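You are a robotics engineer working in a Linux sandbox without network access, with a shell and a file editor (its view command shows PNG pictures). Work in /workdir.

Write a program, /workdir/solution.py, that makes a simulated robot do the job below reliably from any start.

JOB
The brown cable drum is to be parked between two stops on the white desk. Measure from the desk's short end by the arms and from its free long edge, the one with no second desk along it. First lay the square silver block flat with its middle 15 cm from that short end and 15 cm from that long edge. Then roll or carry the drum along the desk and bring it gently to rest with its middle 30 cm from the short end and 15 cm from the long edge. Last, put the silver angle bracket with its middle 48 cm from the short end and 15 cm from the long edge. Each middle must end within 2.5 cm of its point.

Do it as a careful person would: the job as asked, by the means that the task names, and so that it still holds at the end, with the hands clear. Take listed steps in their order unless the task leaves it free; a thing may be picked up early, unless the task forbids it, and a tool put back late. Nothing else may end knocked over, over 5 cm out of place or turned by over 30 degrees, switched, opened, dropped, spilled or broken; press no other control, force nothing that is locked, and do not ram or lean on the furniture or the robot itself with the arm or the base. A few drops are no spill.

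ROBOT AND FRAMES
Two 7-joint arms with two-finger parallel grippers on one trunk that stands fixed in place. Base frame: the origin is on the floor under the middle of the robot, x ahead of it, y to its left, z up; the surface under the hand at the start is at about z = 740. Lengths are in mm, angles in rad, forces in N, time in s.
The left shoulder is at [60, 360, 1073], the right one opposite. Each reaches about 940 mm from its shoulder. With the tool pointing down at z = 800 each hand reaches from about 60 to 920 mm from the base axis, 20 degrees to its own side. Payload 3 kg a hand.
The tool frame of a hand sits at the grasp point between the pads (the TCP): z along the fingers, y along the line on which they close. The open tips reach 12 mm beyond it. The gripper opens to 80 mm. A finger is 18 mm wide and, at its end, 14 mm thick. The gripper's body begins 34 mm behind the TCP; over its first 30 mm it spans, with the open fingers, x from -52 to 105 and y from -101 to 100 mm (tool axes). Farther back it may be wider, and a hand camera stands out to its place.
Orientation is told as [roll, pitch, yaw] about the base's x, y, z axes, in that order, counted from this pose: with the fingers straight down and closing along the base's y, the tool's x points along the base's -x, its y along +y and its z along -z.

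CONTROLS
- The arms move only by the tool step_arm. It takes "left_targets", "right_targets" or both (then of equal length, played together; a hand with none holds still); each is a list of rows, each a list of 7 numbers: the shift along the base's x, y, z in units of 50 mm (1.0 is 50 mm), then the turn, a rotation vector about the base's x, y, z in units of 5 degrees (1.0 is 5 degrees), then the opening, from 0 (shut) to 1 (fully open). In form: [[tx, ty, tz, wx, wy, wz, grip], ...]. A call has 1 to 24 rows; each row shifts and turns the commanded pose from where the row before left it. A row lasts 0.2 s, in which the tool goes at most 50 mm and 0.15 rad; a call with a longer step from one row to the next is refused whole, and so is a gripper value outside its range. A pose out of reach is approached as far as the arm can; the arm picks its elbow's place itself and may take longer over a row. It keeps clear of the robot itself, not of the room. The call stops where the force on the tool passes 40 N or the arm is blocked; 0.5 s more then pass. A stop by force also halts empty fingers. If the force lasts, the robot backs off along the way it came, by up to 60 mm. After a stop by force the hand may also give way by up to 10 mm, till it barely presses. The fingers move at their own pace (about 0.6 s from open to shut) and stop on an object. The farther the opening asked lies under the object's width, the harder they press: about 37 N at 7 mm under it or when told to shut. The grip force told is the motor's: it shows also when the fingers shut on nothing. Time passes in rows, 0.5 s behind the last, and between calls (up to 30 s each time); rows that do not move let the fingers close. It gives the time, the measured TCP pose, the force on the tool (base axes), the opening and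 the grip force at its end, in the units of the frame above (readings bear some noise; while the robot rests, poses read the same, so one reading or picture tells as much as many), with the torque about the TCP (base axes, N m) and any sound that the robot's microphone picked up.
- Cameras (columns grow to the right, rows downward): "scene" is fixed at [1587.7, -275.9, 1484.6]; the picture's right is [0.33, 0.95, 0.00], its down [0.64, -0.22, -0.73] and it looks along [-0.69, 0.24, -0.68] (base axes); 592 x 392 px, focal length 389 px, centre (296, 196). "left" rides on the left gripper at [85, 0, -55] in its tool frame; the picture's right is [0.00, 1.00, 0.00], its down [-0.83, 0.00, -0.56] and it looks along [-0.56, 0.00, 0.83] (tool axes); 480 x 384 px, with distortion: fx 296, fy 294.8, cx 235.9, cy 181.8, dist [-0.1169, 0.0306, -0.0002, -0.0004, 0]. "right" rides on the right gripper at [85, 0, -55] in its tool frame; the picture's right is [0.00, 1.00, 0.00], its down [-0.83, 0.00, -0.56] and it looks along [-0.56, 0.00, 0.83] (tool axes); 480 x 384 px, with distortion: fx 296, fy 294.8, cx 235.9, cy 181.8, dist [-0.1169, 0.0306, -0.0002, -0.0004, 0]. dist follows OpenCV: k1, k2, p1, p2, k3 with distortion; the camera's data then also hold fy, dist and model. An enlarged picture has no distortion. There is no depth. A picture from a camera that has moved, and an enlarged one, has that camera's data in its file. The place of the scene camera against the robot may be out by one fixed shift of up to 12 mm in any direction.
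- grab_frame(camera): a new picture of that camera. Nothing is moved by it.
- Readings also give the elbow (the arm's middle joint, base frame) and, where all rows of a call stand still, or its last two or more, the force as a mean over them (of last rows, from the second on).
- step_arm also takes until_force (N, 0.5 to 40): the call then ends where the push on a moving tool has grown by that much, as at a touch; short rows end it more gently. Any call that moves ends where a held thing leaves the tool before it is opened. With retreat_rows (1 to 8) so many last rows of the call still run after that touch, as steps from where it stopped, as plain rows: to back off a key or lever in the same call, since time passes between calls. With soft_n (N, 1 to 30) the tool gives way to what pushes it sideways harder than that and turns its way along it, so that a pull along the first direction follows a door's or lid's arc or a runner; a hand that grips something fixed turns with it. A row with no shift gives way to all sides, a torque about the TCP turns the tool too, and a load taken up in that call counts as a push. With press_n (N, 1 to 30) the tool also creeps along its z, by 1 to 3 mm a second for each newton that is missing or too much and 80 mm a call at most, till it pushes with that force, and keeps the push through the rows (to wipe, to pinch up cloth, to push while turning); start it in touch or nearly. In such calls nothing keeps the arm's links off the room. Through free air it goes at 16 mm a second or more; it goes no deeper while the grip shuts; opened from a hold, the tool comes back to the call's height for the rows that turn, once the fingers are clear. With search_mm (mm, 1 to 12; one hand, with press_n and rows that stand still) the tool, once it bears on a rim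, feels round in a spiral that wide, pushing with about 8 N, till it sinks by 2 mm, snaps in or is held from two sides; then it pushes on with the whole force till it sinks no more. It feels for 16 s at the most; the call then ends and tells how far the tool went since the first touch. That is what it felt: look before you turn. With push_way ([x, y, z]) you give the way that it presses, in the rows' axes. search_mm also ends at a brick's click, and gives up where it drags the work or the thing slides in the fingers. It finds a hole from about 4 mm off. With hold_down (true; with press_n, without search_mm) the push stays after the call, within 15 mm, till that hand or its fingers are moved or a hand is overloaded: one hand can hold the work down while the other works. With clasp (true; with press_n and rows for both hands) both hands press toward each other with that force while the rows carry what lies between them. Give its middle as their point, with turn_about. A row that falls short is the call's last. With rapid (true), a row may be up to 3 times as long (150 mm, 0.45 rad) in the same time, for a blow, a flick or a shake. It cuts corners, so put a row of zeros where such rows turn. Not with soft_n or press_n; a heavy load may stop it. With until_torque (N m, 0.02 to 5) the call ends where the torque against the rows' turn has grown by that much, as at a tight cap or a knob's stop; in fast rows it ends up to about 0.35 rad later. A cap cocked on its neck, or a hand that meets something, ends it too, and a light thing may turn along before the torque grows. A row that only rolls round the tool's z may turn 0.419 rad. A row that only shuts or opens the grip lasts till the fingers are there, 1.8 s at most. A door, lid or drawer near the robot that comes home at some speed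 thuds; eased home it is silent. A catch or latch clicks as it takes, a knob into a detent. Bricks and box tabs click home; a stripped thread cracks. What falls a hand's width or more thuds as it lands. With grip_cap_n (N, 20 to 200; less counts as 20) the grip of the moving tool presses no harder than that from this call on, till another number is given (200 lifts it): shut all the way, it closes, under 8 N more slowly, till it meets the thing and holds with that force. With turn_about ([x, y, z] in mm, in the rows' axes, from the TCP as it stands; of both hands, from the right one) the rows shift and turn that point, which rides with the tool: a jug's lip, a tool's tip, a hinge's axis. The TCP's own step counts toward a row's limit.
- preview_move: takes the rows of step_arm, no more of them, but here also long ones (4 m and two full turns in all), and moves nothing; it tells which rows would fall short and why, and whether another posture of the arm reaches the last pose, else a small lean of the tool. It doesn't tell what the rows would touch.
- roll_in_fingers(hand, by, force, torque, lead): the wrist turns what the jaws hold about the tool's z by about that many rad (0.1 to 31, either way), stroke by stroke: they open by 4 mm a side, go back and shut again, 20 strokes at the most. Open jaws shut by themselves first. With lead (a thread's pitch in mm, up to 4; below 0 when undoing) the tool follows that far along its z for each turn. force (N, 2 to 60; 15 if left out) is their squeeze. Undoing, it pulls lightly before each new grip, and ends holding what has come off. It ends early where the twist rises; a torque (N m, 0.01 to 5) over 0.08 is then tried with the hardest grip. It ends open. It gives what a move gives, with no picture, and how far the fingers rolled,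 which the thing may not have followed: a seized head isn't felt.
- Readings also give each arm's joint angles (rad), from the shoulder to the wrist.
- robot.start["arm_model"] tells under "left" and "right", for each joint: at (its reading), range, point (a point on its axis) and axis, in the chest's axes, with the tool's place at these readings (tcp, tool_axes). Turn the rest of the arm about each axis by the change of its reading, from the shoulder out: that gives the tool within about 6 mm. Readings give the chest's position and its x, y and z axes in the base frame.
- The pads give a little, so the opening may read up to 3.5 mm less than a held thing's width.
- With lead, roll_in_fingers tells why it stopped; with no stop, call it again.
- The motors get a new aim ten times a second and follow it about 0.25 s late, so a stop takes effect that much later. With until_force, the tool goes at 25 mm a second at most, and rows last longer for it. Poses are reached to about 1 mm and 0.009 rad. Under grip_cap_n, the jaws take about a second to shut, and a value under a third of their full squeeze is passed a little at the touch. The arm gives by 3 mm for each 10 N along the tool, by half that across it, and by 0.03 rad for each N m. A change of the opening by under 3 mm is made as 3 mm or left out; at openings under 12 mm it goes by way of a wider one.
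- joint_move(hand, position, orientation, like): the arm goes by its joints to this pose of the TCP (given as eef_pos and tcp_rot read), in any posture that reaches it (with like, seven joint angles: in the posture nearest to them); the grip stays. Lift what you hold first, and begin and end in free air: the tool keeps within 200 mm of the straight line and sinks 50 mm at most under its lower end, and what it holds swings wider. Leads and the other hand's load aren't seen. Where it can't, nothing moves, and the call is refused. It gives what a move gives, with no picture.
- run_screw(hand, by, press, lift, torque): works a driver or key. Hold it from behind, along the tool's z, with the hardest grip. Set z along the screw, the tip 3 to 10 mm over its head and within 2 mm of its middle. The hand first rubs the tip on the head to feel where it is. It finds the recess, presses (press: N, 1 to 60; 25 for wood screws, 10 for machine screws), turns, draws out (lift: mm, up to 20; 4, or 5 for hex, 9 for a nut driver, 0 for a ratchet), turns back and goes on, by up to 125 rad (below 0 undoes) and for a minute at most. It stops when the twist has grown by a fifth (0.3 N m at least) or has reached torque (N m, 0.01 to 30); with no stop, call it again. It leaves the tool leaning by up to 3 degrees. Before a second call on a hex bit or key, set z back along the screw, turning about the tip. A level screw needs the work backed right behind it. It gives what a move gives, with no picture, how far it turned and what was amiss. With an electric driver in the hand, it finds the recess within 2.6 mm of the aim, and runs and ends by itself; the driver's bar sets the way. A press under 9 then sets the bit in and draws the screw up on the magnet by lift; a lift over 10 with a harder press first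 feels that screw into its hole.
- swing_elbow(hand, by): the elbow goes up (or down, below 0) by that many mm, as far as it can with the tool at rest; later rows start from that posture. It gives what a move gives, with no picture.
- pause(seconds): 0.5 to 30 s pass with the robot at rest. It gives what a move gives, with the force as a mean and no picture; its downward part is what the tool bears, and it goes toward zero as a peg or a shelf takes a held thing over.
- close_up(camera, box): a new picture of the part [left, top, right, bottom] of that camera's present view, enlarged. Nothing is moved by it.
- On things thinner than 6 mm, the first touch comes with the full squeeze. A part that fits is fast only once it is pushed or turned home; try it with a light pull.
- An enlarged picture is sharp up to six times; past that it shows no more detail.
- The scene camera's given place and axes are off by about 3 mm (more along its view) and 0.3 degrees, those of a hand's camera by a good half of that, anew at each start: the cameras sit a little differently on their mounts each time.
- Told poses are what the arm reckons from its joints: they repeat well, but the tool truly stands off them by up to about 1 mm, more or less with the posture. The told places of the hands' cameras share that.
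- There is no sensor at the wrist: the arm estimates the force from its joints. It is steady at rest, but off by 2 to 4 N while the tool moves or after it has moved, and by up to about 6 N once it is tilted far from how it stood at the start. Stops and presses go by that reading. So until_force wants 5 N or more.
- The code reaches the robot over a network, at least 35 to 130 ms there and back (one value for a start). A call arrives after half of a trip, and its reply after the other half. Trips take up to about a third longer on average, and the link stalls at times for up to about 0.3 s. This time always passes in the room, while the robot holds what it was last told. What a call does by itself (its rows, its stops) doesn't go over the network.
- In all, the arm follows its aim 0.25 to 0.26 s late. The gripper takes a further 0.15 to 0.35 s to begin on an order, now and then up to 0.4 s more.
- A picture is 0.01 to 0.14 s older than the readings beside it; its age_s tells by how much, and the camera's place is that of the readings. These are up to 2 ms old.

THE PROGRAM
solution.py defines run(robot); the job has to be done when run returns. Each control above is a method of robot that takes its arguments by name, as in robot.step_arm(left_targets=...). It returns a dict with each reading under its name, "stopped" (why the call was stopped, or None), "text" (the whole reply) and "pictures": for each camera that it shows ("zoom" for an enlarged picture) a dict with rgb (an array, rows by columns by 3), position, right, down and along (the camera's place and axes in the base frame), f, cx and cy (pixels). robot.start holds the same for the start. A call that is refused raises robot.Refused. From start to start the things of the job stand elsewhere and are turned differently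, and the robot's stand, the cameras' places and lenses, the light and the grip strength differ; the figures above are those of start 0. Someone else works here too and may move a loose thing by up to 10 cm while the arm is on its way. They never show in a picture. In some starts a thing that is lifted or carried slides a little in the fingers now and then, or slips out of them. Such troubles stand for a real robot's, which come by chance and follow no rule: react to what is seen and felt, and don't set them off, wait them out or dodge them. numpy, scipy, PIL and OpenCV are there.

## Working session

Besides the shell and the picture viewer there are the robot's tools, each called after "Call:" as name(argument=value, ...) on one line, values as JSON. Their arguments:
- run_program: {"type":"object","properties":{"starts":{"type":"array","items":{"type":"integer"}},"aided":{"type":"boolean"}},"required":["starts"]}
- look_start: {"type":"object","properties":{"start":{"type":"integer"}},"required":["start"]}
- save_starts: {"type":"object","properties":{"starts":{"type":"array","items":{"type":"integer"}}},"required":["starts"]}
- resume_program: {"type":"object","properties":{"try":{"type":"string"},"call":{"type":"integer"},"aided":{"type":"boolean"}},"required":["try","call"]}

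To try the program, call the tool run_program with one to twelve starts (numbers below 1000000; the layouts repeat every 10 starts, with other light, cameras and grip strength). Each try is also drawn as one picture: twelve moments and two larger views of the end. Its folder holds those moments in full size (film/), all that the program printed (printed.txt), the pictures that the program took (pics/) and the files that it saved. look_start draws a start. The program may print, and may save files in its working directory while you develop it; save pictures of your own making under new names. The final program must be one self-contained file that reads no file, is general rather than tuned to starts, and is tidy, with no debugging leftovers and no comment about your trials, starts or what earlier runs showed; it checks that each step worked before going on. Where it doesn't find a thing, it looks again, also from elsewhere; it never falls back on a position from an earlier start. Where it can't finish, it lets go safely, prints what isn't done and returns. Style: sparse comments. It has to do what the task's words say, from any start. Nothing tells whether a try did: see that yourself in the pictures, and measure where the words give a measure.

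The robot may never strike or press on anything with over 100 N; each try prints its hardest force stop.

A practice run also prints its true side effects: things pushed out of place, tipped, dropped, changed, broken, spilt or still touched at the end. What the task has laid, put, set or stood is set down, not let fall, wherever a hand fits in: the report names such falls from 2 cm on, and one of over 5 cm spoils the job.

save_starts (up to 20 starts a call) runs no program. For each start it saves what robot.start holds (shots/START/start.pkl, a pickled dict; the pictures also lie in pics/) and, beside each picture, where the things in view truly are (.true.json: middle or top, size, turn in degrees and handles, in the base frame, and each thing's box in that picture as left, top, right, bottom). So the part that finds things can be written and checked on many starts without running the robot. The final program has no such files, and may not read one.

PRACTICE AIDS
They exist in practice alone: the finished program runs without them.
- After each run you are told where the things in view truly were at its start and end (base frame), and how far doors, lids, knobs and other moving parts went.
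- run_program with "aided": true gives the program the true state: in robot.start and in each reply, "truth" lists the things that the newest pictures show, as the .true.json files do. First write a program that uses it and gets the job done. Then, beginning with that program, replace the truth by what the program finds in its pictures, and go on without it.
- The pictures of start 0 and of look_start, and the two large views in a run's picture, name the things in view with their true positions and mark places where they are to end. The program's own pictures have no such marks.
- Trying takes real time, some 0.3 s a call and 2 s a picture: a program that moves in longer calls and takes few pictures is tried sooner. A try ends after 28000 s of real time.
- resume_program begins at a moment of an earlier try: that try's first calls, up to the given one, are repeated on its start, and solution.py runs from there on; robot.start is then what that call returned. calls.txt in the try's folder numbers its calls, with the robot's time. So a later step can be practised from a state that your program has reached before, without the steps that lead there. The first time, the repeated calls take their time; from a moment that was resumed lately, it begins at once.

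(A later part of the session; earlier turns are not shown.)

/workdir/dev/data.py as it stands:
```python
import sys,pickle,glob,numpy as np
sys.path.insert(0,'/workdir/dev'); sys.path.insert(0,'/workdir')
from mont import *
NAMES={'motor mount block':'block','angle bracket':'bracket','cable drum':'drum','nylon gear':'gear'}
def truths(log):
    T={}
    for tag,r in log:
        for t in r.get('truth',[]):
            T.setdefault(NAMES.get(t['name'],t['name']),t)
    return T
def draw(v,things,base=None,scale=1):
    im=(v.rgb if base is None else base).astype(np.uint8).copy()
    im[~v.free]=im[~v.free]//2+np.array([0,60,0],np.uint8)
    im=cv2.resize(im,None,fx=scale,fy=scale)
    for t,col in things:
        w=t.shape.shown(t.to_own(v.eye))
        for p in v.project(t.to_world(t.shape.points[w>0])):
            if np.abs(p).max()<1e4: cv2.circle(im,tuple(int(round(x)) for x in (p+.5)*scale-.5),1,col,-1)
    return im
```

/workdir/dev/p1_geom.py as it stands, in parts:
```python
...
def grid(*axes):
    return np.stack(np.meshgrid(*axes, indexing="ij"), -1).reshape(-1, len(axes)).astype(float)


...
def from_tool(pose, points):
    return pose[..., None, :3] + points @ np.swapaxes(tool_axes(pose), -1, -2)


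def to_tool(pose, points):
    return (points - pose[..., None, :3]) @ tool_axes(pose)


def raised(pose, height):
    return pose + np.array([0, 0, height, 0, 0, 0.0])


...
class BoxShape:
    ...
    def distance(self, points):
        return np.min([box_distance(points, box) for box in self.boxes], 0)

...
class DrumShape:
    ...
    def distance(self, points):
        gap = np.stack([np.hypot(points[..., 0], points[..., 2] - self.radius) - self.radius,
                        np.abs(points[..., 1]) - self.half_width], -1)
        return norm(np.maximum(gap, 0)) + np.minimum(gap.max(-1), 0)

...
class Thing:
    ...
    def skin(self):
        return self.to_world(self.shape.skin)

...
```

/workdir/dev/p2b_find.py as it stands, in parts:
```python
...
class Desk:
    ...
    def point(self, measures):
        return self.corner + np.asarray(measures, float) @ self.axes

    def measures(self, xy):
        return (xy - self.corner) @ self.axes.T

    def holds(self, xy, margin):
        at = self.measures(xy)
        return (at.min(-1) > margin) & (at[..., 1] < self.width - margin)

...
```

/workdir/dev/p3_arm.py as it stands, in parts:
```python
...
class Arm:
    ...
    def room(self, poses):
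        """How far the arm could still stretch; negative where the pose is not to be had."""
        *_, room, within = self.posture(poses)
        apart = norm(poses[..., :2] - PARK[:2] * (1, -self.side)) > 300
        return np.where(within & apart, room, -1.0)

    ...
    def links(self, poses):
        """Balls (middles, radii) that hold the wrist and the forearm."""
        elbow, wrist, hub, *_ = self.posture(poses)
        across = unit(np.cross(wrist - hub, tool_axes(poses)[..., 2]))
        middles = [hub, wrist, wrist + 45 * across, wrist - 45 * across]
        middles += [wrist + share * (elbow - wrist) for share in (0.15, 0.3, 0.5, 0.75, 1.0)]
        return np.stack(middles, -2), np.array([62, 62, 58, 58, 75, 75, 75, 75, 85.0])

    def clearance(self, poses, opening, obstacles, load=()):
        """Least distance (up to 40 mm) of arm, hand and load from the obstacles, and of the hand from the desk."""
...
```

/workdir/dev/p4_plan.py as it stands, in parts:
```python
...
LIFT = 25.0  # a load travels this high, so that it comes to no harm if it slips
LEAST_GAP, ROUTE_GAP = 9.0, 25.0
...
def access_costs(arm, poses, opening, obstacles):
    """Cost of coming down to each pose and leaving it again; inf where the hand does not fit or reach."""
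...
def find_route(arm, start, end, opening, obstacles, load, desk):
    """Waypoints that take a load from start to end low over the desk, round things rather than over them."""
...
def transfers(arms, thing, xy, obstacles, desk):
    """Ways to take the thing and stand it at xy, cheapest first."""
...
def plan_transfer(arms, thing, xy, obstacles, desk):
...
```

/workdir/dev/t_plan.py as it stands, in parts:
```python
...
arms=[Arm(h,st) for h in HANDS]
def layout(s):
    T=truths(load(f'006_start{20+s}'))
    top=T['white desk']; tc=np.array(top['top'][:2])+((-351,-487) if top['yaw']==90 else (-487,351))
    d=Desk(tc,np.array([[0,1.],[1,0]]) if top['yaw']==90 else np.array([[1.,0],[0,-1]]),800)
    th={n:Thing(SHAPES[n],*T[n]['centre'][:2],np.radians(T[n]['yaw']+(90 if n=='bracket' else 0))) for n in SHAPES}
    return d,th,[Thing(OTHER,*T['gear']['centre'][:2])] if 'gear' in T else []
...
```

```bash
cd /workdir/dev && cat p2b_find.py p3_arm.py
```

```text
# ---------------------------------------------------------------- finding the desk and what is on it

@dataclass(frozen=True)
class Desk:
    corner: np.ndarray
    axes: np.ndarray  # rows: away from the short end, away from the free long edge
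    width: float

    def point(self, measures):
        return self.corner + np.asarray(measures, float) @ self.axes

    def measures(self, xy):
        return (xy - self.corner) @ self.axes.T

    def holds(self, xy, margin):
        at = self.measures(xy)
        return (at.min(-1) > margin) & (at[..., 1] < self.width - margin)

    @property
    def yaw(self):
        return np.arctan2(*self.axes[0, ::-1])


def desk_rims(views):
    """Places and inward normals of the edges between white and dark, laid on the desk's plane."""
    places, normals, eyes = [], [], []
    for view in views:
        light, dark = (f(blur(view.grey, 0.8), np.ones((9, 9))) for f in (cv2.dilate, cv2.erode))
        white = np.percentile(view.grey[view.free], 97)
        coloured = cv2.dilate(np.abs(view.tint - np.median(view.tint)), np.ones((9, 9))) > 0.13
        place, normal, length, _ = view.edges_on_plane(
            0.025, mask=(light - dark > 0.45) & (light > white - 0.6) & ~coloured)
        near = (length < 12) & (norm(place) < 1900)
        places.append(place[near])
        normals.append(normal[near])
        eyes.append(np.tile(view.eye[:2], (near.sum(), 1)))
    return np.vstack(places), np.vstack(normals), np.vstack(eyes)


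def covered_length(positions):
    return 10.0 * len(np.unique(positions // 10))


def rim_lines(places, normals):
    """Straight rims in the four directions of the furniture: (inward normal, offset, its points)."""
    def counts(yaw):
        near = places[normals @ heading(yaw) > 0.97]
        return np.histogram(near @ heading(yaw), 800, (-2000, 2000))[0].astype(float)

    quarters = np.arange(4) * np.pi / 2
    yaw = max(np.radians(np.arange(0, 90, 0.5)), key=lambda a: sum(np.sum(counts(a + q) ** 2) for q in quarters))
    lines = []
    for quarter in quarters:
        normal, count = heading(yaw + quarter), ndimage.gaussian_filter1d(counts(yaw + quarter), 1.0)
        for peak in np.flatnonzero((count == ndimage.maximum_filter1d(count, 9)) & (count > 5)):
            offset = 5.0 * peak - 1997.5
            on = (normals @ normal > 0.95) & (np.abs(places @ normal - offset) < 11)
            lines.append((normal, offset, places[on]))
    return lines


def drop_beyond(views, corner, along, inward):
    """How much darker it is beyond an edge than inside it (about 0 at a second desk); nan if unseen."""
    drops = []
    for view in views:
        levels = []
        for side in (1, -1):
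            at = corner + grid(np.arange(40, 450, 15), side * np.arange(50, 150, 10)) @ np.array([along, inward])
            pixels = view.project(np.c_[at, np.full(len(at), DESK_Z)])
            seen = sample(view.free.astype(np.float32), pixels) > 0.99
            if seen.sum() > 20:
                levels.append(np.median(sample(view.grey, pixels)[seen]))
        if len(levels) == 2:
            drops.append(levels[0] - levels[1])
    return np.median(drops) if drops else np.nan


def find_desk(views, scene):
    """The corner with floor beyond both edges; its long edge is the one that faces the far rim."""
    places, normals, _ = desk_rims(views)
    lines = rim_lines(places, normals)
    best, best_score = None, 150.0
    for (long_n, long_d, long_at), (end_n, end_d, end_at) in itertools.permutations(lines, 2):
        if abs(long_n @ end_n) > 0.1:
            continue
        corner = long_n * long_d + end_n * end_d
        runs = (long_at - corner) @ end_n, (end_at - corner) @ long_n
        near = min(covered_length(run[(run > 0) & (run < 450)]) for run in runs)
        if (near < 150 or not drop_beyond(views + [scene], corner, end_n, long_n) > 0.25
                or drop_beyond(views + [scene], corner, long_n, end_n) < 0.25):
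            continue
        facing = [(covered_length((at - corner) @ end_n), -offset - long_d) for normal, offset, at in lines
                  if normal @ long_n < -0.9 and 500 < -offset - long_d < 1000]
        far_length, width = max(facing, default=(0, 800))
        score = near * (1 + (covered_length(runs[0][runs[0] > 0]) + far_length) / 1000) - 0.1 * norm(corner)
        if score > best_score:
            best, best_score = Desk(corner, np.array([end_n, long_n]), width), score
    return best


def refine_desk(desk, views):
    """Refit both edges from the pictures taken above the desk, which cannot show its sides."""
    places, normals, eyes = desk_rims(views)
    for band in (20, 5):
        at, rows, offsets = desk.measures(places), [], []
        for edge in (0, 1):
            run = at[:, 1 - edge]
            on = ((normals @ desk.axes[edge] > 0.95) & (np.abs(at[:, edge]) < band) & (run > 10) & (run < 650)
                  & (desk.measures(eyes)[:, edge] > 0))
            if covered_length(run[on]) < 150:
                return None
            rows.append(np.c_[np.tile(np.eye(2)[edge], (on.sum(), 1)), run[on] * (2 * edge - 1)])
            offsets.append(at[on, edge])
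        *shift, turn = np.linalg.lstsq(np.vstack(rows), np.concatenate(offsets), rcond=None)[0]
        spin = np.array([[np.cos(turn), np.sin(turn)], [-np.sin(turn), np.cos(turn)]])
        desk = Desk(desk.point(shift), spin @ desk.axes, desk.width)
    return desk


def find_drum(view, desk):
    """Fit the drum to the largest brown patch over the desk."""
    brown = (view.tint - np.clip(np.median(view.tint), -0.04, 0.04) > 0.14) & view.free
    labels, count = ndimage.label(ndimage.binary_closing(ndimage.binary_opening(brown), iterations=6))
    pixels = np.argwhere(brown & (labels > 0))[:, ::-1].astype(float)
    over = view.on_plane(pixels, DESK_Z + DRUM.radius)
    over = over[desk.holds(over[:, :2], -100) & (norm(over[:, :2]) < 1250)]
    if len(over) < 150:
        return None
    return fit_shape([view], DRUM, np.median(over[:, :2], 0), 105)


def find_spots(view, desk, covers=()):
    """Places on the desk where crisp edges of several directions gather, with their strength."""
    mask = cv2.erode((np.abs(view.tint - np.median(view.tint)) < 0.2).astype(np.uint8), np.ones((7, 7))) > 0
    for thing in covers:
        mask &= ~view.outline(thing.skin(), grow=3 + 8 * view.px_per_mm(thing.middle))
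    place, normal, length, crisp = view.edges_on_plane(0.008, DESK_Z + 10, mask)
    on = desk.holds(place, 12) & (norm(place) < 1150) & (length < 8)
    weight = (length * np.minimum(crisp / 0.03, 1))[on]
    at, cell = desk.measures(place[on]), 5.0
    total, *sides = (ndimage.gaussian_filter(np.histogram2d(*at.T, 280, [(0, 280 * cell)] * 2, weights=w)[0], 3.5)
                     for w in (weight, *(weight * doubled(normal[on]).T)))
    strength = (total - np.hypot(*sides)) * 2 * np.pi * 3.5 ** 2
    peaks = np.argwhere((strength == ndimage.maximum_filter(strength, 13)) & (strength > 8))
    return [(desk.point((peak + 0.5) * cell), strength[tuple(peak)]) for peak in peaks]


# ---------------------------------------------------------------- the arms

CRUISE_Z = DESK_Z + 260  # an empty hand passes over the drum at this height
PARK = np.array([400, 480, DESK_Z + 410, 0, 0, 0])  # of the left hand; the right one mirrors it
HAND_BOXES = [  # tool frame: palm, side housing, camera, flange
    [(-32, -102, -102), (32, 102, -34)],
    [(-52, -35, -100), (-32, 35, -34)],
    [(32, -25, -105), (105, 25, -34)],
    [(-44, -92, -165), (44, 92, -100)],
]
HAND_SKIN = np.vstack([box_skin(box, 26) for box in HAND_BOXES])


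def finger_boxes(opening):
    half = opening / 2
    parts = [((-9, half, -10), (9, half + 14, 12)), ((-11, half + 4, -34), (11, half + 27, -10))]
    return [np.sort(np.array(part) * (1, side, 1), 0) for side in (1, -1) for part in parts]


def finger_skin(opening):
    return np.vstack([box_skin(box, 14) for box in finger_boxes(opening)])


class Arm:
    """Reach and outline of one arm, taken with its elbow up."""

    STRETCH_MARGIN = 9.0

    def __init__(self, hand, start):
        model = start["arm_model"][hand]
        points, axes = np.array(model["point"]), np.array(model["axis"])
        self.hand, self.side = hand, 1 if hand == "left" else -1
        self.shoulder = start["chest position"] + points[0] @ np.array(start["chest axes"])
        self.upper, self.fore = norm(points[3] - points[0]), norm(points[5] - points[3])
        self.fore_kink = np.arccos(abs(dot(axes[4], unit(points[5] - points[3]))))
        back = (points[5] - model["tcp"]) @ np.transpose(model["tool_axes"])
        self.wrist_offset, self.wrist_height = np.hypot(*back[:2]), abs(back[2])
        self.ranges = np.array(model["range"])

    def posture(self, poses):
        """Elbow, wrist and hub (where the wrist meets the tool's axis), stretch left, joints in range."""
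        axes = tool_axes(poses)
        tool_z = axes[..., 2]
        hub = poses[..., :3] - self.wrist_height * tool_z
        forearm = unit(hub - self.shoulder)
        for _ in range(4):
            back = unit(dot(forearm, tool_z)[..., None] * tool_z - forearm)
            wrist = hub + self.wrist_offset * back
            span, line = norm(wrist - self.shoulder), unit(wrist - self.shoulder)
            above = unit(UP - line[..., 2:] * line)
            along = np.minimum((span ** 2 + self.upper ** 2 - self.fore ** 2) / (2 * span), self.upper)
            rise = np.sqrt(np.maximum(self.upper ** 2 - along ** 2, 0))
            elbow = self.shoulder + along[..., None] * line + rise[..., None] * above
            dip = (np.arctan2(rise, span - along) + self.fore_kink)[..., None]
            forearm = np.cos(dip) * line - np.sin(dip) * above
        bend = np.arccos(np.clip(dot(forearm, tool_z), -1, 1))
        twist = np.arctan2(dot(np.cross(axes[..., 0], back), tool_z), dot(axes[..., 0], back))
        twist = self.side * (poses[..., 5] + wrap(twist - poses[..., 5]))
        within = ((bend > 0.35) & (bend < self.ranges[5, 1] - 0.4) & (span > 300)
                  & (twist > self.ranges[6, 0] + 0.25) & (twist < self.ranges[6, 1] - 0.25))
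        return elbow, wrist, hub, self.upper + self.fore - self.STRETCH_MARGIN - span, within

    def room(self, poses):
        """How far the arm could still stretch; negative where the pose is not to be had."""
        *_, room, within = self.posture(poses)
        apart = norm(poses[..., :2] - PARK[:2] * (1, -self.side)) > 300
        return np.where(within & apart, room, -1.0)

    def drawn_in(self, poses):
        """The poses, moved towards the shoulder as far as it takes to reach them."""
        poses = poses.copy()
        short = np.maximum(4 - self.posture(poses)[3], 0)
        poses[..., :2] += 1.2 * short[..., None] * unit(self.shoulder[:2] - poses[..., :2])
        return poses

    def above(self, poses):
        return self.drawn_in(np.maximum(poses, [-np.inf, -np.inf, CRUISE_Z] + [-np.inf] * 3))

    def links(self, poses):
        """Balls (middles, radii) that hold the wrist and the forearm."""
        elbow, wrist, hub, *_ = self.posture(poses)
        across = unit(np.cross(wrist - hub, tool_axes(poses)[..., 2]))
        middles = [hub, wrist, wrist + 45 * across, wrist - 45 * across]
        middles += [wrist + share * (elbow - wrist) for share in (0.15, 0.3, 0.5, 0.75, 1.0)]
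        return np.stack(middles, -2), np.array([62, 62, 58, 58, 75, 75, 75, 75, 85.0])

    def clearance(self, poses, opening, obstacles, load=()):
        """Least distance (up to 40 mm) of arm, hand and load from the obstacles, and of the hand from the desk."""
        points = from_tool(poses, np.vstack([HAND_SKIN, finger_skin(opening), np.reshape(load, (-1, 3))]))
        middles, radii = self.links(poses)
        least = np.minimum(points[:, :len(HAND_SKIN), 2].min(1) - DESK_Z + 5, 40)
        for thing in obstacles:
            near = ((np.abs(points[..., :2] - thing.xy).max(-1) < thing.shape.radius + 45)
                    & (points[..., 2] < DESK_Z + thing.shape.height + 40))
            np.minimum.at(least, np.nonzero(near)[0], thing.distance(points[near]))
            least = np.minimum(least, (thing.distance(middles) - radii).min(1))
        return least
```

```bash
cd /workdir/dev && cat p4_plan.py; cat common.py; cat t_plan.py; cat exp_base.py
```

```text
# ---------------------------------------------------------------- planning

APPROACH = 55.0  # straight run-in along the fingers
LIFT = 25.0  # a load travels this high, so that it comes to no harm if it slips
LEAST_GAP, ROUTE_GAP = 9.0, 25.0


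@dataclass(frozen=True)
class Grip:
    pose: np.ndarray  # in the thing's own frame
    opening: float
    widths: tuple  # range of the opening with the thing in the fingers
    cost: float

    def on(self, foot, yaws):
        poses = np.tile(self.pose, (len(yaws), 1))
        poses[:, :3] = turned(self.pose[:3], yaws) + foot
        poses[:, 5] += yaws
        return poses


def block_grips():
    for turn, pitch in np.radians(grid(range(0, 360, 15), range(-30, 41, 10))):
        skew = abs(wrap(turn, np.pi / 2))
        height = 12 * np.cos(pitch) + 9 * abs(np.sin(pitch)) + 2.5
        pose = np.r_[6 * np.sin(pitch) * heading(turn), height, 0, pitch, turn]
        if skew < 0.1:
            yield Grip(pose, 66, (35, 44), 2.5 * abs(pitch))
        else:
            yield Grip(pose, 78, (35, 59), 2.5 * abs(pitch) + 2.5 + skew)


def bracket_grips():
    """The upright leg, taken by its edges or by its faces."""
    for quarter, pitch in grid(range(4), np.radians(range(-30, 41, 10))):
        pose = np.array([-23.5, 0, 27, 0, pitch, quarter * np.pi / 2])
        if quarter % 2:
            yield Grip(pose, 36, (1.2, 7), 2.5 * abs(pitch))
        else:
            yield Grip(pose, 56, (25, 33), 2.5 * abs(pitch) + 0.8)


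def drum_grips():
    """Across both flanges near the top; a small roll gains reach and is taken out in the air."""
    for turn, pitch, roll in np.radians(grid((0, 180), range(-40, 41, 10), range(-12, 13, 4))):
        lean = np.clip(pitch, -0.35, 0.35)
        out = (DRUM.radius - 27) / np.cos(lean)
        place = np.r_[out * np.sin(pitch - lean) * heading(turn), DRUM.radius + out * np.cos(pitch - lean)]
        yield Grip(np.r_[place, roll, pitch, turn], 80, (59, 70), 3.0 * abs(pitch) + 14 * abs(roll))


GRIPS = {shape: sorted(grips(), key=lambda grip: grip.cost)
         for shape, grips in ((BLOCK, block_grips), (BRACKET, bracket_grips), (DRUM, drum_grips))}


@dataclass(frozen=True)
class Transfer:
    arm: Arm
    grip: Grip
    source: Thing
    target: Thing
    pick: np.ndarray
    place: np.ndarray
    cost: float
    route: tuple = ()


def access_costs(arm, poses, opening, obstacles):
    """Cost of coming down to each pose and leaving it again; inf where the hand does not fit or reach."""
    ready = backed_off(poses, APPROACH)
    stages = np.concatenate([between(poses, ready, 3), between(ready, arm.above(ready), 6)[1:], [raised(poses, LIFT)]])
    room = arm.room(stages).min(0)
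    costs = np.full(len(poses), np.inf)
    if (room > 0).any():
        gap = arm.clearance(stages[:, room > 0].reshape(-1, 6), opening, obstacles).reshape(len(stages), -1).min(0)
        costs[room > 0] = np.where(gap > LEAST_GAP, (40 - gap) ** 2 / 400, np.inf)
    return costs + np.maximum(25 - room, 0) / 30


def find_route(arm, start, end, opening, obstacles, load, desk):
    """Waypoints that take a load from start to end low over the desk, round things rather than over them."""
    ends = np.array([start, end])
    lo, hi = ends[:, :2].min(0) - 200, ends[:, :2].max(0) + 201
    x, y, lift, share = grid(*[np.arange(a, b, 70) for a, b in zip(lo, hi)], (0, 50), (0, 0.5, 1)).T
    nodes = np.c_[x, y, end[2] + lift, 0 * x + end[3], 0 * x + end[4], start[5] + share * (end[5] - start[5])]
    nodes = np.vstack([nodes[desk.holds(nodes[:, :2], 60)], raised(ends, 50), raised(ends, 200)])
    nodes = nodes[arm.room(nodes) > 0]
    nodes = np.vstack([ends, nodes[arm.clearance(nodes, opening, obstacles, load) > ROUTE_GAP]])
    end_gaps = arm.clearance(ends, opening, obstacles, load)
    if end_gaps.min() < 3:
        return None

    def passable(a, b):
        poses = between(a, b, int(travel(a, b) / 15) + 2)
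        needed = np.minimum(ROUTE_GAP, (end_gaps - 3 + 0.05 * norm(poses[:, None, :2] - ends[:, :2])).min(1))
        return arm.room(poses).min() > -2 and (arm.clearance(poses, opening, obstacles, load) > needed).all()

    ahead, toll = travel(nodes, end), 30 + 4 * np.maximum(nodes[:, 2] - end[2], 0)
    toll[1] = 0
    queue, reached = [(0.0, 0.0, (0,))], set()
    for _ in range(500):
        while queue and queue[0][2][-1] in reached:
            heapq.heappop(queue)
        if not queue:
            break
        _, spent, path = heapq.heappop(queue)
        if len(path) > 1 and not passable(*nodes[list(path[-2:])]):
            continue
        if path[-1] == 1:
            return tuple(nodes[list(path)])
        reached.add(path[-1])
        costs = spent + travel(nodes[path[-1]], nodes) + toll
        for node in set(range(len(nodes))) - reached:
            heapq.heappush(queue, (costs[node] + 1.5 * ahead[node], costs[node], path + (node,)))
    return None


def transfers(arms, thing, xy, obstacles, desk):
    """Ways to take the thing and stand it at xy, cheapest first."""
    shape, found = thing.shape, []
    turns = np.arange(-3 * np.pi, 3 * np.pi, np.pi if shape is DRUM else np.pi / 12)
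    targets = [Thing(shape, *xy, desk.yaw + turn) for turn in turns]
    fits = np.array([all(other.distance(target.skin()).min() > LEAST_GAP for other in obstacles) for target in targets])
    turns, targets = turns[fits], list(itertools.compress(targets, fits))
    for grip, arm in itertools.product(GRIPS[shape] if targets else [], arms):
        if len(found) >= 8 and grip.cost > found[0].cost:
            break
        picks = grip.on(thing.foot, wrap(thing.yaw) + 2 * np.pi * np.arange(-2, 2))
        pick_costs = access_costs(arm, picks, grip.opening, obstacles)
        if np.isinf(pick_costs).all():
            continue
        pick = picks[pick_costs.argmin()]
        places = grip.on(targets[0].foot, desk.yaw + turns) * (1, 1, 1, 0, 1, 1)
        costs = (grip.cost + pick_costs.min() + access_costs(arm, places, grip.opening, obstacles)
                 + 0.1 * abs(pick[5]) + 0.2 * np.abs(places[:, 5] - pick[5]) + 0.5 * np.abs(wrap(turns, np.pi / 2)))
        best = costs.argmin()
        if np.isfinite(costs[best]):
            found.append(Transfer(arm, grip, thing, targets[best], pick, places[best], costs[best]))
            found.sort(key=lambda transfer: transfer.cost)
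    return found


def plan_transfer(arms, thing, xy, obstacles, desk):
    for transfer in transfers(arms, thing, xy, obstacles, desk)[:4]:
        load = to_tool(transfer.place, transfer.target.skin())
        route = find_route(transfer.arm, raised(transfer.pick, LIFT), raised(transfer.place, LIFT),
                           transfer.grip.widths[1], obstacles, load, desk)
        if route:
            return replace(transfer, route=route)
    return None


from data import *
import time
exec(''.join(open(f'/workdir/dev/{f}.py').read() for f in ('p1_geom','p2_vision','p2b_find','p3_arm')))
st=pickle.load(open('/workdir/shots/0/start.pkl','rb'))
A={h:Arm(h,st) for h in HANDS}
def mk(r,last,c):
    pic=r['pictures'][c]; parts=[]
    for h in HANDS:
        p=np.r_[last[h+'_eef_pos'],last[h+'_tcp_rot']]
        if h==c: parts+=[from_tool(p,box_corners(b)) for b in finger_boxes(80)]
        else:
            parts.append(from_tool(p,HAND_SKIN*1.1)); cs,rs=A[h].links(p)
            parts+=[a+b*box_corners([(-1,)*3,(1,)*3]) for a,b in zip(cs,rs)]
    return View(pic,parts)
from data import *
import time,json
exec(''.join(open(f'/workdir/dev/{f}.py').read() for f in ('p1_geom','p2_vision','p2b_find','p3_arm','p4_plan')))
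st=pickle.load(open('/workdir/shots/0/start.pkl','rb'))
arms=[Arm(h,st) for h in HANDS]
def layout(s):
    T=truths(load(f'006_start{20+s}'))
    top=T['white desk']; tc=np.array(top['top'][:2])+((-351,-487) if top['yaw']==90 else (-487,351))
    d=Desk(tc,np.array([[0,1.],[1,0]]) if top['yaw']==90 else np.array([[1.,0],[0,-1]]),800)
    th={n:Thing(SHAPES[n],*T[n]['centre'][:2],np.radians(T[n]['yaw']+(90 if n=='bracket' else 0))) for n in SHAPES}
    return d,th,[Thing(OTHER,*T['gear']['centre'][:2])] if 'gear' in T else []
if __name__=='__main__':
  for s in range(10):
    d,th,others=layout(s)
    for n,g in GOALS.items():
        t0=time.time()
        obs=[t for k,t in th.items() if k!=n]+others
        p=plan_transfer(arms,th[n],d.point(g),obs,d)
        if p:
            print(s,n,p.arm.hand,f'cost {p.cost:.1f} open {p.grip.opening} rpy',np.degrees(p.pick[3:]).round(),'->',np.degrees(p.place[5]).round(),'rel',np.degrees(p.grip.pose[5]).round(),'room',p.arm.room(np.array([p.pick,p.place])).round(),'gap',p.arm.clearance(np.array([p.pick,p.place]),p.grip.opening,obs).round(),[r[:3].astype(int).tolist() for r in p.route[1:-1]],f'{time.time()-t0:.1f}s')
            th[n]=p.target
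        else:
            print(s,n,'NONE',f'{time.time()-t0:.1f}s'); th[n]=Thing(SHAPES[n],*d.point(g),d.yaw)
import numpy as np, pickle, time
from scipy.spatial.transform import Rotation as Rot
R0 = np.diag([-1., 1., -1.])
def rot(rpy): return Rot.from_euler('xyz', rpy).as_matrix() @ R0
class B:
    def __init__(s, robot):
        s.r = robot; s.last = robot.start; s.grip = {'left':1., 'right':1.}; s.log=[]
    def pose(s, h): return np.array(s.last[h+'_eef_pos']), rot(s.last[h+'_tcp_rot'])
    def keep(s, res, tag=''):
        s.log.append((tag,res))
        if 'left_eef_pos' in res: s.last = res
        return res
    def rows(s, h, p, R=None, g=None, step=40, astep=.13):
        p0, R_ = s.pose(h)
        if R is None: R = R_
        if g is not None: s.grip[h] = g
        d = np.array(p, float) - p0; w = Rot.from_matrix(R @ R_.T).as_rotvec()
        n = int(max(1, np.ceil(np.linalg.norm(d)/step), np.ceil(np.linalg.norm(w)/astep)))
        return [list(d/n/50)+list(np.degrees(w)/n/5)+[s.grip[h]]]*n
    def move(s, h, p, R=None, g=None, step=40, tag='', **kw):
        rows = s.rows(h,p,R,g,step)
        for i in range(0,len(rows),24):
            res = s.keep(s.r.step_arm(**{h+'_targets': rows[i:i+24]}, **kw), tag)
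        print(tag, h, 'want', np.round(p,1), 'got', res[h+'_eef_pos'], res[h+'_tcp_rot'], 'F', res[h+'_wrist_force'], 'w', res[h+'_gripper_width'], res[h+'_grasp_force'], 'stop', res['stopped'], 't', res['clock'], list(res['pictures']))
        return res
    def save(s): pickle.dump(s.log, open('log.pkl','wb'))
def truth(res, name):
    t = res['truth']
    if isinstance(t, dict): t = t.get('things', t)
    for th in t:
        if th['name'] == name: return th
```

```bash
cd /workdir/dev && python - <<'EOF'
import re
s=open('p4_plan.py').read()
old=s[s.index('def find_route'):s.index('    end_gaps = ')]
new='''def find_route(arm, start, end, opening, obstacles, load, desk, hops):
    """Waypoints that take a load from start to end over the desk, at most `hops` higher than these."""
    ends = np.array([start, end])
    at = desk.measures(ends[:, :2])
    lines = [np.r_[np.arange(min(pair) - 210, max(pair) + 211, 70), pair] for pair in at.T]
    u, v, hop, share = grid(*lines, hops, (0, 0.5, 1)).T
    nodes = np.tile(end, (len(u), 1))
    nodes[:, :2], nodes[:, 2], nodes[:, 5] = desk.point(np.c_[u, v]), end[2] + hop, end[5] + share * (start - end)[5]
    nodes = nodes[desk.holds(nodes[:, :2], min(70, at.min() - 1)) & (arm.room(nodes) > 0)]
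    nodes = np.vstack([ends, nodes[arm.clearance(nodes, opening, obstacles, load) > LEAST_GAP]])
'''
s=s.replace(old,new)
old=s[s.index('def plan_transfer'):]
new='''def plan_transfer(arms, thing, xy, obstacles, desk):
    """The best transfer with a route, going round things rather than over them."""
    for hops, transfer in itertools.product(((0,), (0, 55)), transfers(arms, thing, xy, obstacles, desk)[:5]):
        load = to_tool(transfer.place, transfer.target.skin())
        route = find_route(transfer.arm, raised(transfer.pick, LIFT), raised(transfer.place, LIFT),
                           transfer.grip.widths[1], obstacles, load, desk, hops)
        if route:
            return replace(transfer, route=route)
    return None


'''
s=s.replace(old,new)
open('p4_plan.py','w').write(s)
EOF
python t_plan.py; cat /workdir/solution.py | tail -50
```

```text
0 block right cost 0.1 open 66 rpy [  0.   0. -13.] -> -0.0 rel 0.0 room [185. 137.] gap [40. 40.] [] 0.2s
0 drum left cost 0.7 open 80 rpy [  0. -10. -90.] -> -90.0 rel 180.0 room [111.  37.] gap [40. 40.] [] 0.1s
0 bracket left cost 0.5 open 36 rpy [  0.   0. -45.] -> -90.0 rel 90.0 room [180.  76.] gap [40. 30.] [] 0.2s
1 block right cost 0.5 open 66 rpy [ 0.  0. 43.] -> -0.0 rel 90.0 room [116. 148.] gap [29. 40.] [] 0.2s
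1 drum right cost 0.8 open 80 rpy [  0. -10.  90.] -> 90.0 rel 0.0 room [ 26. 142.] gap [40. 40.] [] 0.1s
1 bracket left cost 0.5 open 36 rpy [  0.   0. -46.] -> -90.0 rel 270.0 room [194.  74.] gap [40. 30.] [] 0.2s
2 block left cost 0.7 open 66 rpy [  0.  10. -44.] -> -0.0 rel 270.0 room [135. 252.] gap [40. 40.] [] 0.2s
2 drum right cost 0.0 open 80 rpy [0. 0. 0.] -> 0.0 rel 0.0 room [239. 247.] gap [40. 40.] [] 0.1s
2 bracket right cost 2.0 open 56 rpy [  0. -10.  28.] -> 165.0 rel 0.0 room [24. 40.] gap [40. 35.] [] 0.2s
3 block right cost 0.2 open 66 rpy [  0.   0. -30.] -> -0.0 rel 270.0 room [ 90. 148.] gap [40. 40.] [] 0.2s
3 drum left cost 2.5 open 80 rpy [  0. -30. -90.] -> -90.0 rel 180.0 room [ 5. 22.] gap [40. 40.] [] 0.2s
3 bracket left cost 0.5 open 36 rpy [  0.   0. -21.] -> -90.0 rel 90.0 room [144.  34.] gap [40. 30.] [] 0.1s
4 block left cost 4.0 open 66 rpy [   0.   30. -159.] -> -180.0 rel 0.0 room [228. 285.] gap [13. 26.] [] 0.5s
4 drum left cost 0.0 open 80 rpy [0. 0. 0.] -> 0.0 rel 0.0 room [ 97. 218.] gap [40. 40.] [] 0.1s
4 bracket left cost 2.0 open 36 rpy [  0. -10.  62.] -> -180.0 rel 270.0 room [12. 43.] gap [40. 35.] [[763, 103, 792]] 0.3s
5 block NONE 4.1s
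5 drum right cost 0.8 open 80 rpy [  0. -10.  90.] -> 90.0 rel 0.0 room [ 29. 102.] gap [40. 40.] [] 0.1s
5 bracket left cost 0.8 open 36 rpy [  0. -10. -71.] -> -90.0 rel 270.0 room [180.  22.] gap [40. 40.] [] 0.1s
6 block right cost 1.1 open 66 rpy [  0. -10.  34.] -> 90.0 rel 90.0 room [ 27. 146.] gap [31. 36.] [] 0.2s
6 drum left cost 3.5 open 80 rpy [  4. -30. -90.] -> -90.0 rel 180.0 room [ 4. 22.] gap [40. 40.] [] 0.2s
6 bracket left cost 0.5 open 36 rpy [  0.   0. -35.] -> -90.0 rel 270.0 room [114.  74.] gap [40. 30.] [] 0.2s
7 block right cost 0.3 open 66 rpy [ 0.  0. 67.] -> 90.0 rel 0.0 room [149. 148.] gap [36. 40.] [] 0.2s
7 drum right cost 0.6 open 80 rpy [ 0.  0. 90.] -> 90.0 rel 0.0 room [ 25. 135.] gap [40. 40.] [] 0.1s
7 bracket left cost 0.5 open 36 rpy [  0.   0. -51.] -> -90.0 rel 270.0 room [125.  74.] gap [40. 30.] [] 0.2s
8 block left cost 0.5 open 66 rpy [  0.  10. -10.] -> -0.0 rel 90.0 room [122. 288.] gap [39. 40.] [] 0.2s
8 drum right cost 0.0 open 80 rpy [0. 0. 0.] -> 0.0 rel 0.0 room [ 46. 217.] gap [40. 40.] [] 0.1s
8 bracket left cost 2.4 open 36 rpy [  0. -10. -54.] -> -150.0 rel 90.0 room [32. 25.] gap [35. 22.] [[774, 33, 792]] 0.2s
9 block right cost 0.6 open 66 rpy [ 0. 10. 10.] -> -0.0 rel 180.0 room [203. 250.] gap [32. 40.] [] 0.2s
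9 drum right cost 0.3 open 80 rpy [0. 0. 0.] -> 0.0 rel 0.0 room [ 29. 185.] gap [40. 40.] [[513, -159, 934]] 0.4s
9 bracket right cost 2.4 open 56 rpy [  0. -10. 154.] -> 150.0 rel 0.0 room [109.   8.] gap [40. 38.] [] 0.3s
    d = np.array(P,float)-pic['position']; x=d@pic['right']; y=d@pic['down']; z=d@pic['along']
    x,y=x/z,y/z
    if 'dist' in pic:
        r2=x*x+y*y; k=1+pic['dist'][0]*r2+pic['dist'][1]*r2*r2; x*=k; y*=k
    return np.array([pic['f']*x+pic['cx'], pic.get('fy',pic['f'])*y+pic['cy']]), z
def zoom(b, cam, pic, P, half, tag):
    c,z=proj(pic,P); H,W=pic['rgb'].shape[:2]
    if not (10<c[0]<W-10 and 10<c[1]<H-10): return
    h=max(half*pic['f']/z, H/12); w=h*W/H
    h=min(h,H/2); w=min(w,W/2)
    c=np.clip(c,[w,h],[W-w,H-h])
    b.keep(b.r.close_up(camera=cam, box=[int(c[0]-w),int(c[1]-h),int(c[0]+w),int(c[1]+h)]),tag)
def both(b, pl, pr, Rl, Rr):
    L=b.rows('left',pl,Rl); R=b.rows('right',pr,Rr); n=max(len(L),len(R))
    f=lambda rows:[[v*len(rows)/n for v in rows[0][:6]]+[1.]]*n
    r=b.keep(b.r.step_arm(left_targets=f(L), right_targets=f(R)),'both')
    print(r['stopped'], r['left_eef_pos'], r['right_eef_pos'], r['left_joint angles'], r['right_joint angles'])
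def run(robot):
    b = B(robot); T={}
    def upd(r):
        for t in r['truth']:
            if 'centre' in t: T[t['name']]=t
    b.keep(robot.start,'start'); upd(robot.start)
    try:
        both(b,[430,300,1180],[430,-300,1180],rot([0,.44,0]),rot([0,.44,0]))
        for c in ('left','right','scene'):
            r=b.keep(robot.grab_frame(camera=c),'s1_'+c); upd(r)
        for n in ('motor mount block','angle bracket'): zoom(b,'scene',r['pictures']['scene'],T[n]['centre'],70,'z_scene_'+n)
        both(b,[600,250,1150],[600,-250,1150],rot([0,.1,0]),rot([0,.1,0]))
        pics={}
        for c in ('left','right'):
            r=b.keep(robot.grab_frame(camera=c),'s2_'+c); upd(r); pics[c]=r['pictures'][c]
        for n,t in list(T.items()):
            if n=='cable drum': continue
            c='left' if t['centre'][1]>0 else 'right'
            zoom(b,c,pics[c],t['centre'],70,'z_s2_'+n)
        rng=np.random.default_rng(int(robot.start['left_eef_pos'][0]*10))
        for n in ('motor mount block','angle bracket','cable drum'):
            P=np.array(T[n]['centre']); c='left' if P[1]>0 else 'right'; o='right' if c=='left' else 'left'
            s=1 if c=='left' else -1
            b.move(o,[400,-s*400,1150],rot([0,0,0]))
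            yaw=rng.uniform(-1.2,1.2); R=rot([0,0,yaw])
            p=P+R[:,0]*(30 if n!='cable drum' else 30); p[2]=990 if n!='cable drum' else 1060
            sh=np.array([60,360*s]); d=p[:2]-sh
            if np.linalg.norm(d)>770: p[:2]=sh+d*770/np.linalg.norm(d)
            b.move(c,p,R)
            r=b.keep(robot.grab_frame(camera=c),'h_'+n); upd(r)
            if n!='cable drum': zoom(b,c,r['pictures'][c],T[n]['centre'],60,'z_h_'+n)
    finally:
        b.save()
```

```bash
cd /workdir/dev && cat > t_p2.py <<'EOF'
from t_plan import *
for s in (4,5):
    d,th,others=layout(s)
    print(th, others)
    obs=[t for k,t in th.items() if k!='block']+others
    for p in transfers(arms,th['block'],d.point(GOALS['block']),obs,d):
        load = to_tool(p.place, p.target.skin())
        print(p.arm.hand,round(p.cost,1),np.degrees(p.pick[3:]).round(),np.degrees(p.place[5]).round(),p.arm.room(np.array([p.pick,p.place])).round(),p.arm.clearance(np.array([p.pick,p.place]),p.grip.opening,obs).round(),p.arm.clearance(raised(np.array([p.pick,p.place]),25),p.grip.opening,obs,load).round())
EOF
python t_p2.py
```

```text
{'block': Thing(shape=<t_plan.BoxShape object at 0x7efd08fa8830>, x=456.0, y=-18.0, yaw=np.float64(-2.775073510670984), score=0.0), 'drum': Thing(shape=<t_plan.DrumShape object at 0x7efd08fa8ad0>, x=642.0, y=-28.0, yaw=np.float64(0.0), score=0.0), 'bracket': Thing(shape=<t_plan.BoxShape object at 0x7efd08fbc410>, x=779.0, y=115.0, yaw=np.float64(2.652900463031381), score=0.0)} [Thing(shape=<t_plan.BoxShape object at 0x7efd08fbc910>, x=450.0, y=-185.0, yaw=0.0, score=0.0)]
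left 4.0 [   0.   30. -159.] -180.0 [228. 285.] [13. 26.] [16. 40.]
left 4.9 [ 0. 10.  6.] -15.0 [213. 283.] [15. 40.] [19. 40.]
right 4.9 [ 0. 10.  6.] -15.0 [232. 291.] [15. 40.] [19. 40.]
right 5.0 [  0.  20. 126.] 105.0 [238. 262.] [22. 36.] [20. 40.]
right 5.1 [  0.  40. 111.] 90.0 [182. 185.] [15. 15.] [16. 40.]
left 5.2 [   0.   40. -159.] -180.0 [226. 297.] [15. 15.] [34. 40.]
left 5.3 [ 0. 10. -9.] -30.0 [208. 280.] [14. 40.] [18. 40.]
right 5.4 [ 0. 10. -9.] -15.0 [237. 291.] [14. 40.] [18. 40.]
right 5.4 [  0.  10. 126.] 105.0 [252. 288.] [12. 40.] [14. 40.]
left 5.9 [   0.   10. -144.] -75.0 [236. 281.] [10. 40.] [12. 40.]
left 6.1 [  0.  10. -24.] -45.0 [205. 279.] [10. 40.] [14. 40.]
right 6.3 [  0.  10. -24.] 45.0 [243. 278.] [10. 40.] [14. 40.]
left 6.4 [   0.   20. -144.] -150.0 [227. 289.] [ 9. 36.] [ 9. 40.]
left 6.6 [   0.   20. -129.] -150.0 [216. 289.] [11. 36.] [ 9. 40.]
{'block': Thing(shape=<t_plan.BoxShape object at 0x7efd08fa8830>, x=663.0, y=18.0, yaw=np.float64(2.251474735072685), score=0.0), 'drum': Thing(shape=<t_plan.DrumShape object at 0x7efd08fa8ad0>, x=748.0, y=18.0, yaw=np.float64(1.5707963267948966), score=0.0), 'bracket': Thing(shape=<t_plan.BoxShape object at 0x7efd08fbc410>, x=698.0, y=339.0, yaw=np.float64(0.33161255787892263), score=0.0)} [Thing(shape=<t_plan.BoxShape object at 0x7efd08fbc910>, x=1000.0, y=-146.0, yaw=0.0, score=0.0)]
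right 7.2 [  0. -20.  -6.] -45.0 [115. 131.] [14. 18.] [14. 40.]
```

```bash
cd /workdir && ls shots/5/pics runs/006_start25 runs/006_start25/* | head -40
```

```text
runs/006_start25/calls.txt
runs/006_start25/film.png
runs/006_start25/log.pkl
runs/006_start25/printed.txt
runs/006_start25/solution.py

runs/006_start25:
calls.txt
film
film.png
log.pkl
pics
printed.txt
solution.py

runs/006_start25/film:
00_0s.png
01_0s.png
02_2s.png
03_2s.png
04_2s.png
05_10s.png
06_10s.png
07_16s.png
08_16s.png
09_16s.png
10_17s.png
11_17s.png

runs/006_start25/pics:
000_left.json
000_left.png
000_right.json
000_right.png
000_scene.json
000_scene.png
002_left.json
002_left.png
003_right.json
003_right.png
```

```bash
cd /workdir/dev && cat > t_p3.py <<'EOF'
from t_plan import *
d,th,others=layout(4)
obs=[th['drum']]
for yaw in (21,111,-69):
  for pitch in (-20,-10,0,10,20):
    p=np.array([[456,-18,754.5,0,np.radians(pitch),np.radians(yaw)]])
    a=arms[0]
    pts=from_tool(p,HAND_SKIN)[0]; dd=th['drum'].distance(pts)
    m,r=a.links(p)
    print(yaw,pitch,'room',a.room(p).round(),'hand',dd.min().round(),HAND_SKIN[dd.argmin()],'links',(th['drum'].distance(m[0])-r).round(), access_costs(a,p,66,obs), access_costs(a,p,66,others))
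print(HAND_BOXES)
EOF
python t_p3.py
```

```text
21 -20 room [-1.] hand 45.0 [-52. -35. -34.] links [115. 116. 154.  90. 153. 205. 278. 371. 456.] [inf] [inf]
21 -10 room [-1.] hand 38.0 [-52. -35. -56.] links [ 90. 122. 157.  99. 158. 209. 281. 373. 457.] [inf] [inf]
21 0 room [237.] hand 24.0 [ -44.  -69. -100.] links [ 63. 123. 151. 111. 158. 210. 281. 374. 458.] [0.6200337] [0.00374865]
21 10 room [220.] hand 7.0 [ -44.  -69. -100.] links [ 34. 108. 129. 105. 146. 199. 273. 366. 452.] [inf] [0.]
21 20 room [199.] hand -10.0 [ -44.          -69.         -143.33333333] links [  3.  85. 100.  90. 126. 182. 257. 353. 440.] [inf] [0.10034635]
111 -20 room [-1.] hand -25.0 [  32.         -102.          -79.33333333] links [ 38.  93. 126.  70. 128. 180. 252. 345. 430.] [inf] [inf]
111 -10 room [-1.] hand -24.0 [  32. -102. -102.] links [ 51. 106. 139.  87. 143. 196. 269. 362. 448.] [inf] [inf]
111 0 room [-1.] hand -15.0 [  32. -102. -102.] links [ 63. 123. 151. 111. 158. 210. 281. 374. 458.] [inf] [inf]
111 10 room [-1.] hand -6.0 [  32.         -102.          -56.66666667] links [ 73. 147. 162. 148. 177. 224. 292. 380. 461.] [inf] [inf]
111 20 room [-1.] hand -3.0 [  32. -102.  -34.] links [ 85. 104.  76. 143. 137. 185. 255. 346. 429.] [inf] [inf]
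-69 -20 room [-1.] hand -3.0 [-32. 102. -34.] links [ 85. 104.  76. 143. 137. 185. 255. 346. 429.] [inf] [inf]
-69 -10 room [-1.] hand -6.0 [-32.         102.         -56.66666667] links [ 73. 147. 162. 148. 177. 224. 292. 380. 461.] [inf] [inf]
-69 0 room [237.] hand -15.0 [ -32.  102. -102.] links [ 63. 123. 151. 111. 158. 210. 281. 374. 458.] [inf] [0.]
-69 10 room [206.] hand -24.0 [ -32.  102. -102.] links [ 51. 106. 139.  87. 143. 196. 269. 362. 448.] [inf] [0.]
-69 20 room [172.] hand -25.0 [-32.         102.         -79.33333333] links [ 38.  93. 126.  70. 128. 180. 252. 345. 430.] [inf] [0.10034635]
[[(-32, -102, -102), (32, 102, -34)], [(-52, -35, -100), (-32, 35, -34)], [(32, -25, -105), (105, 25, -34)], [(-44, -92, -165), (44, 92, -100)]]
```

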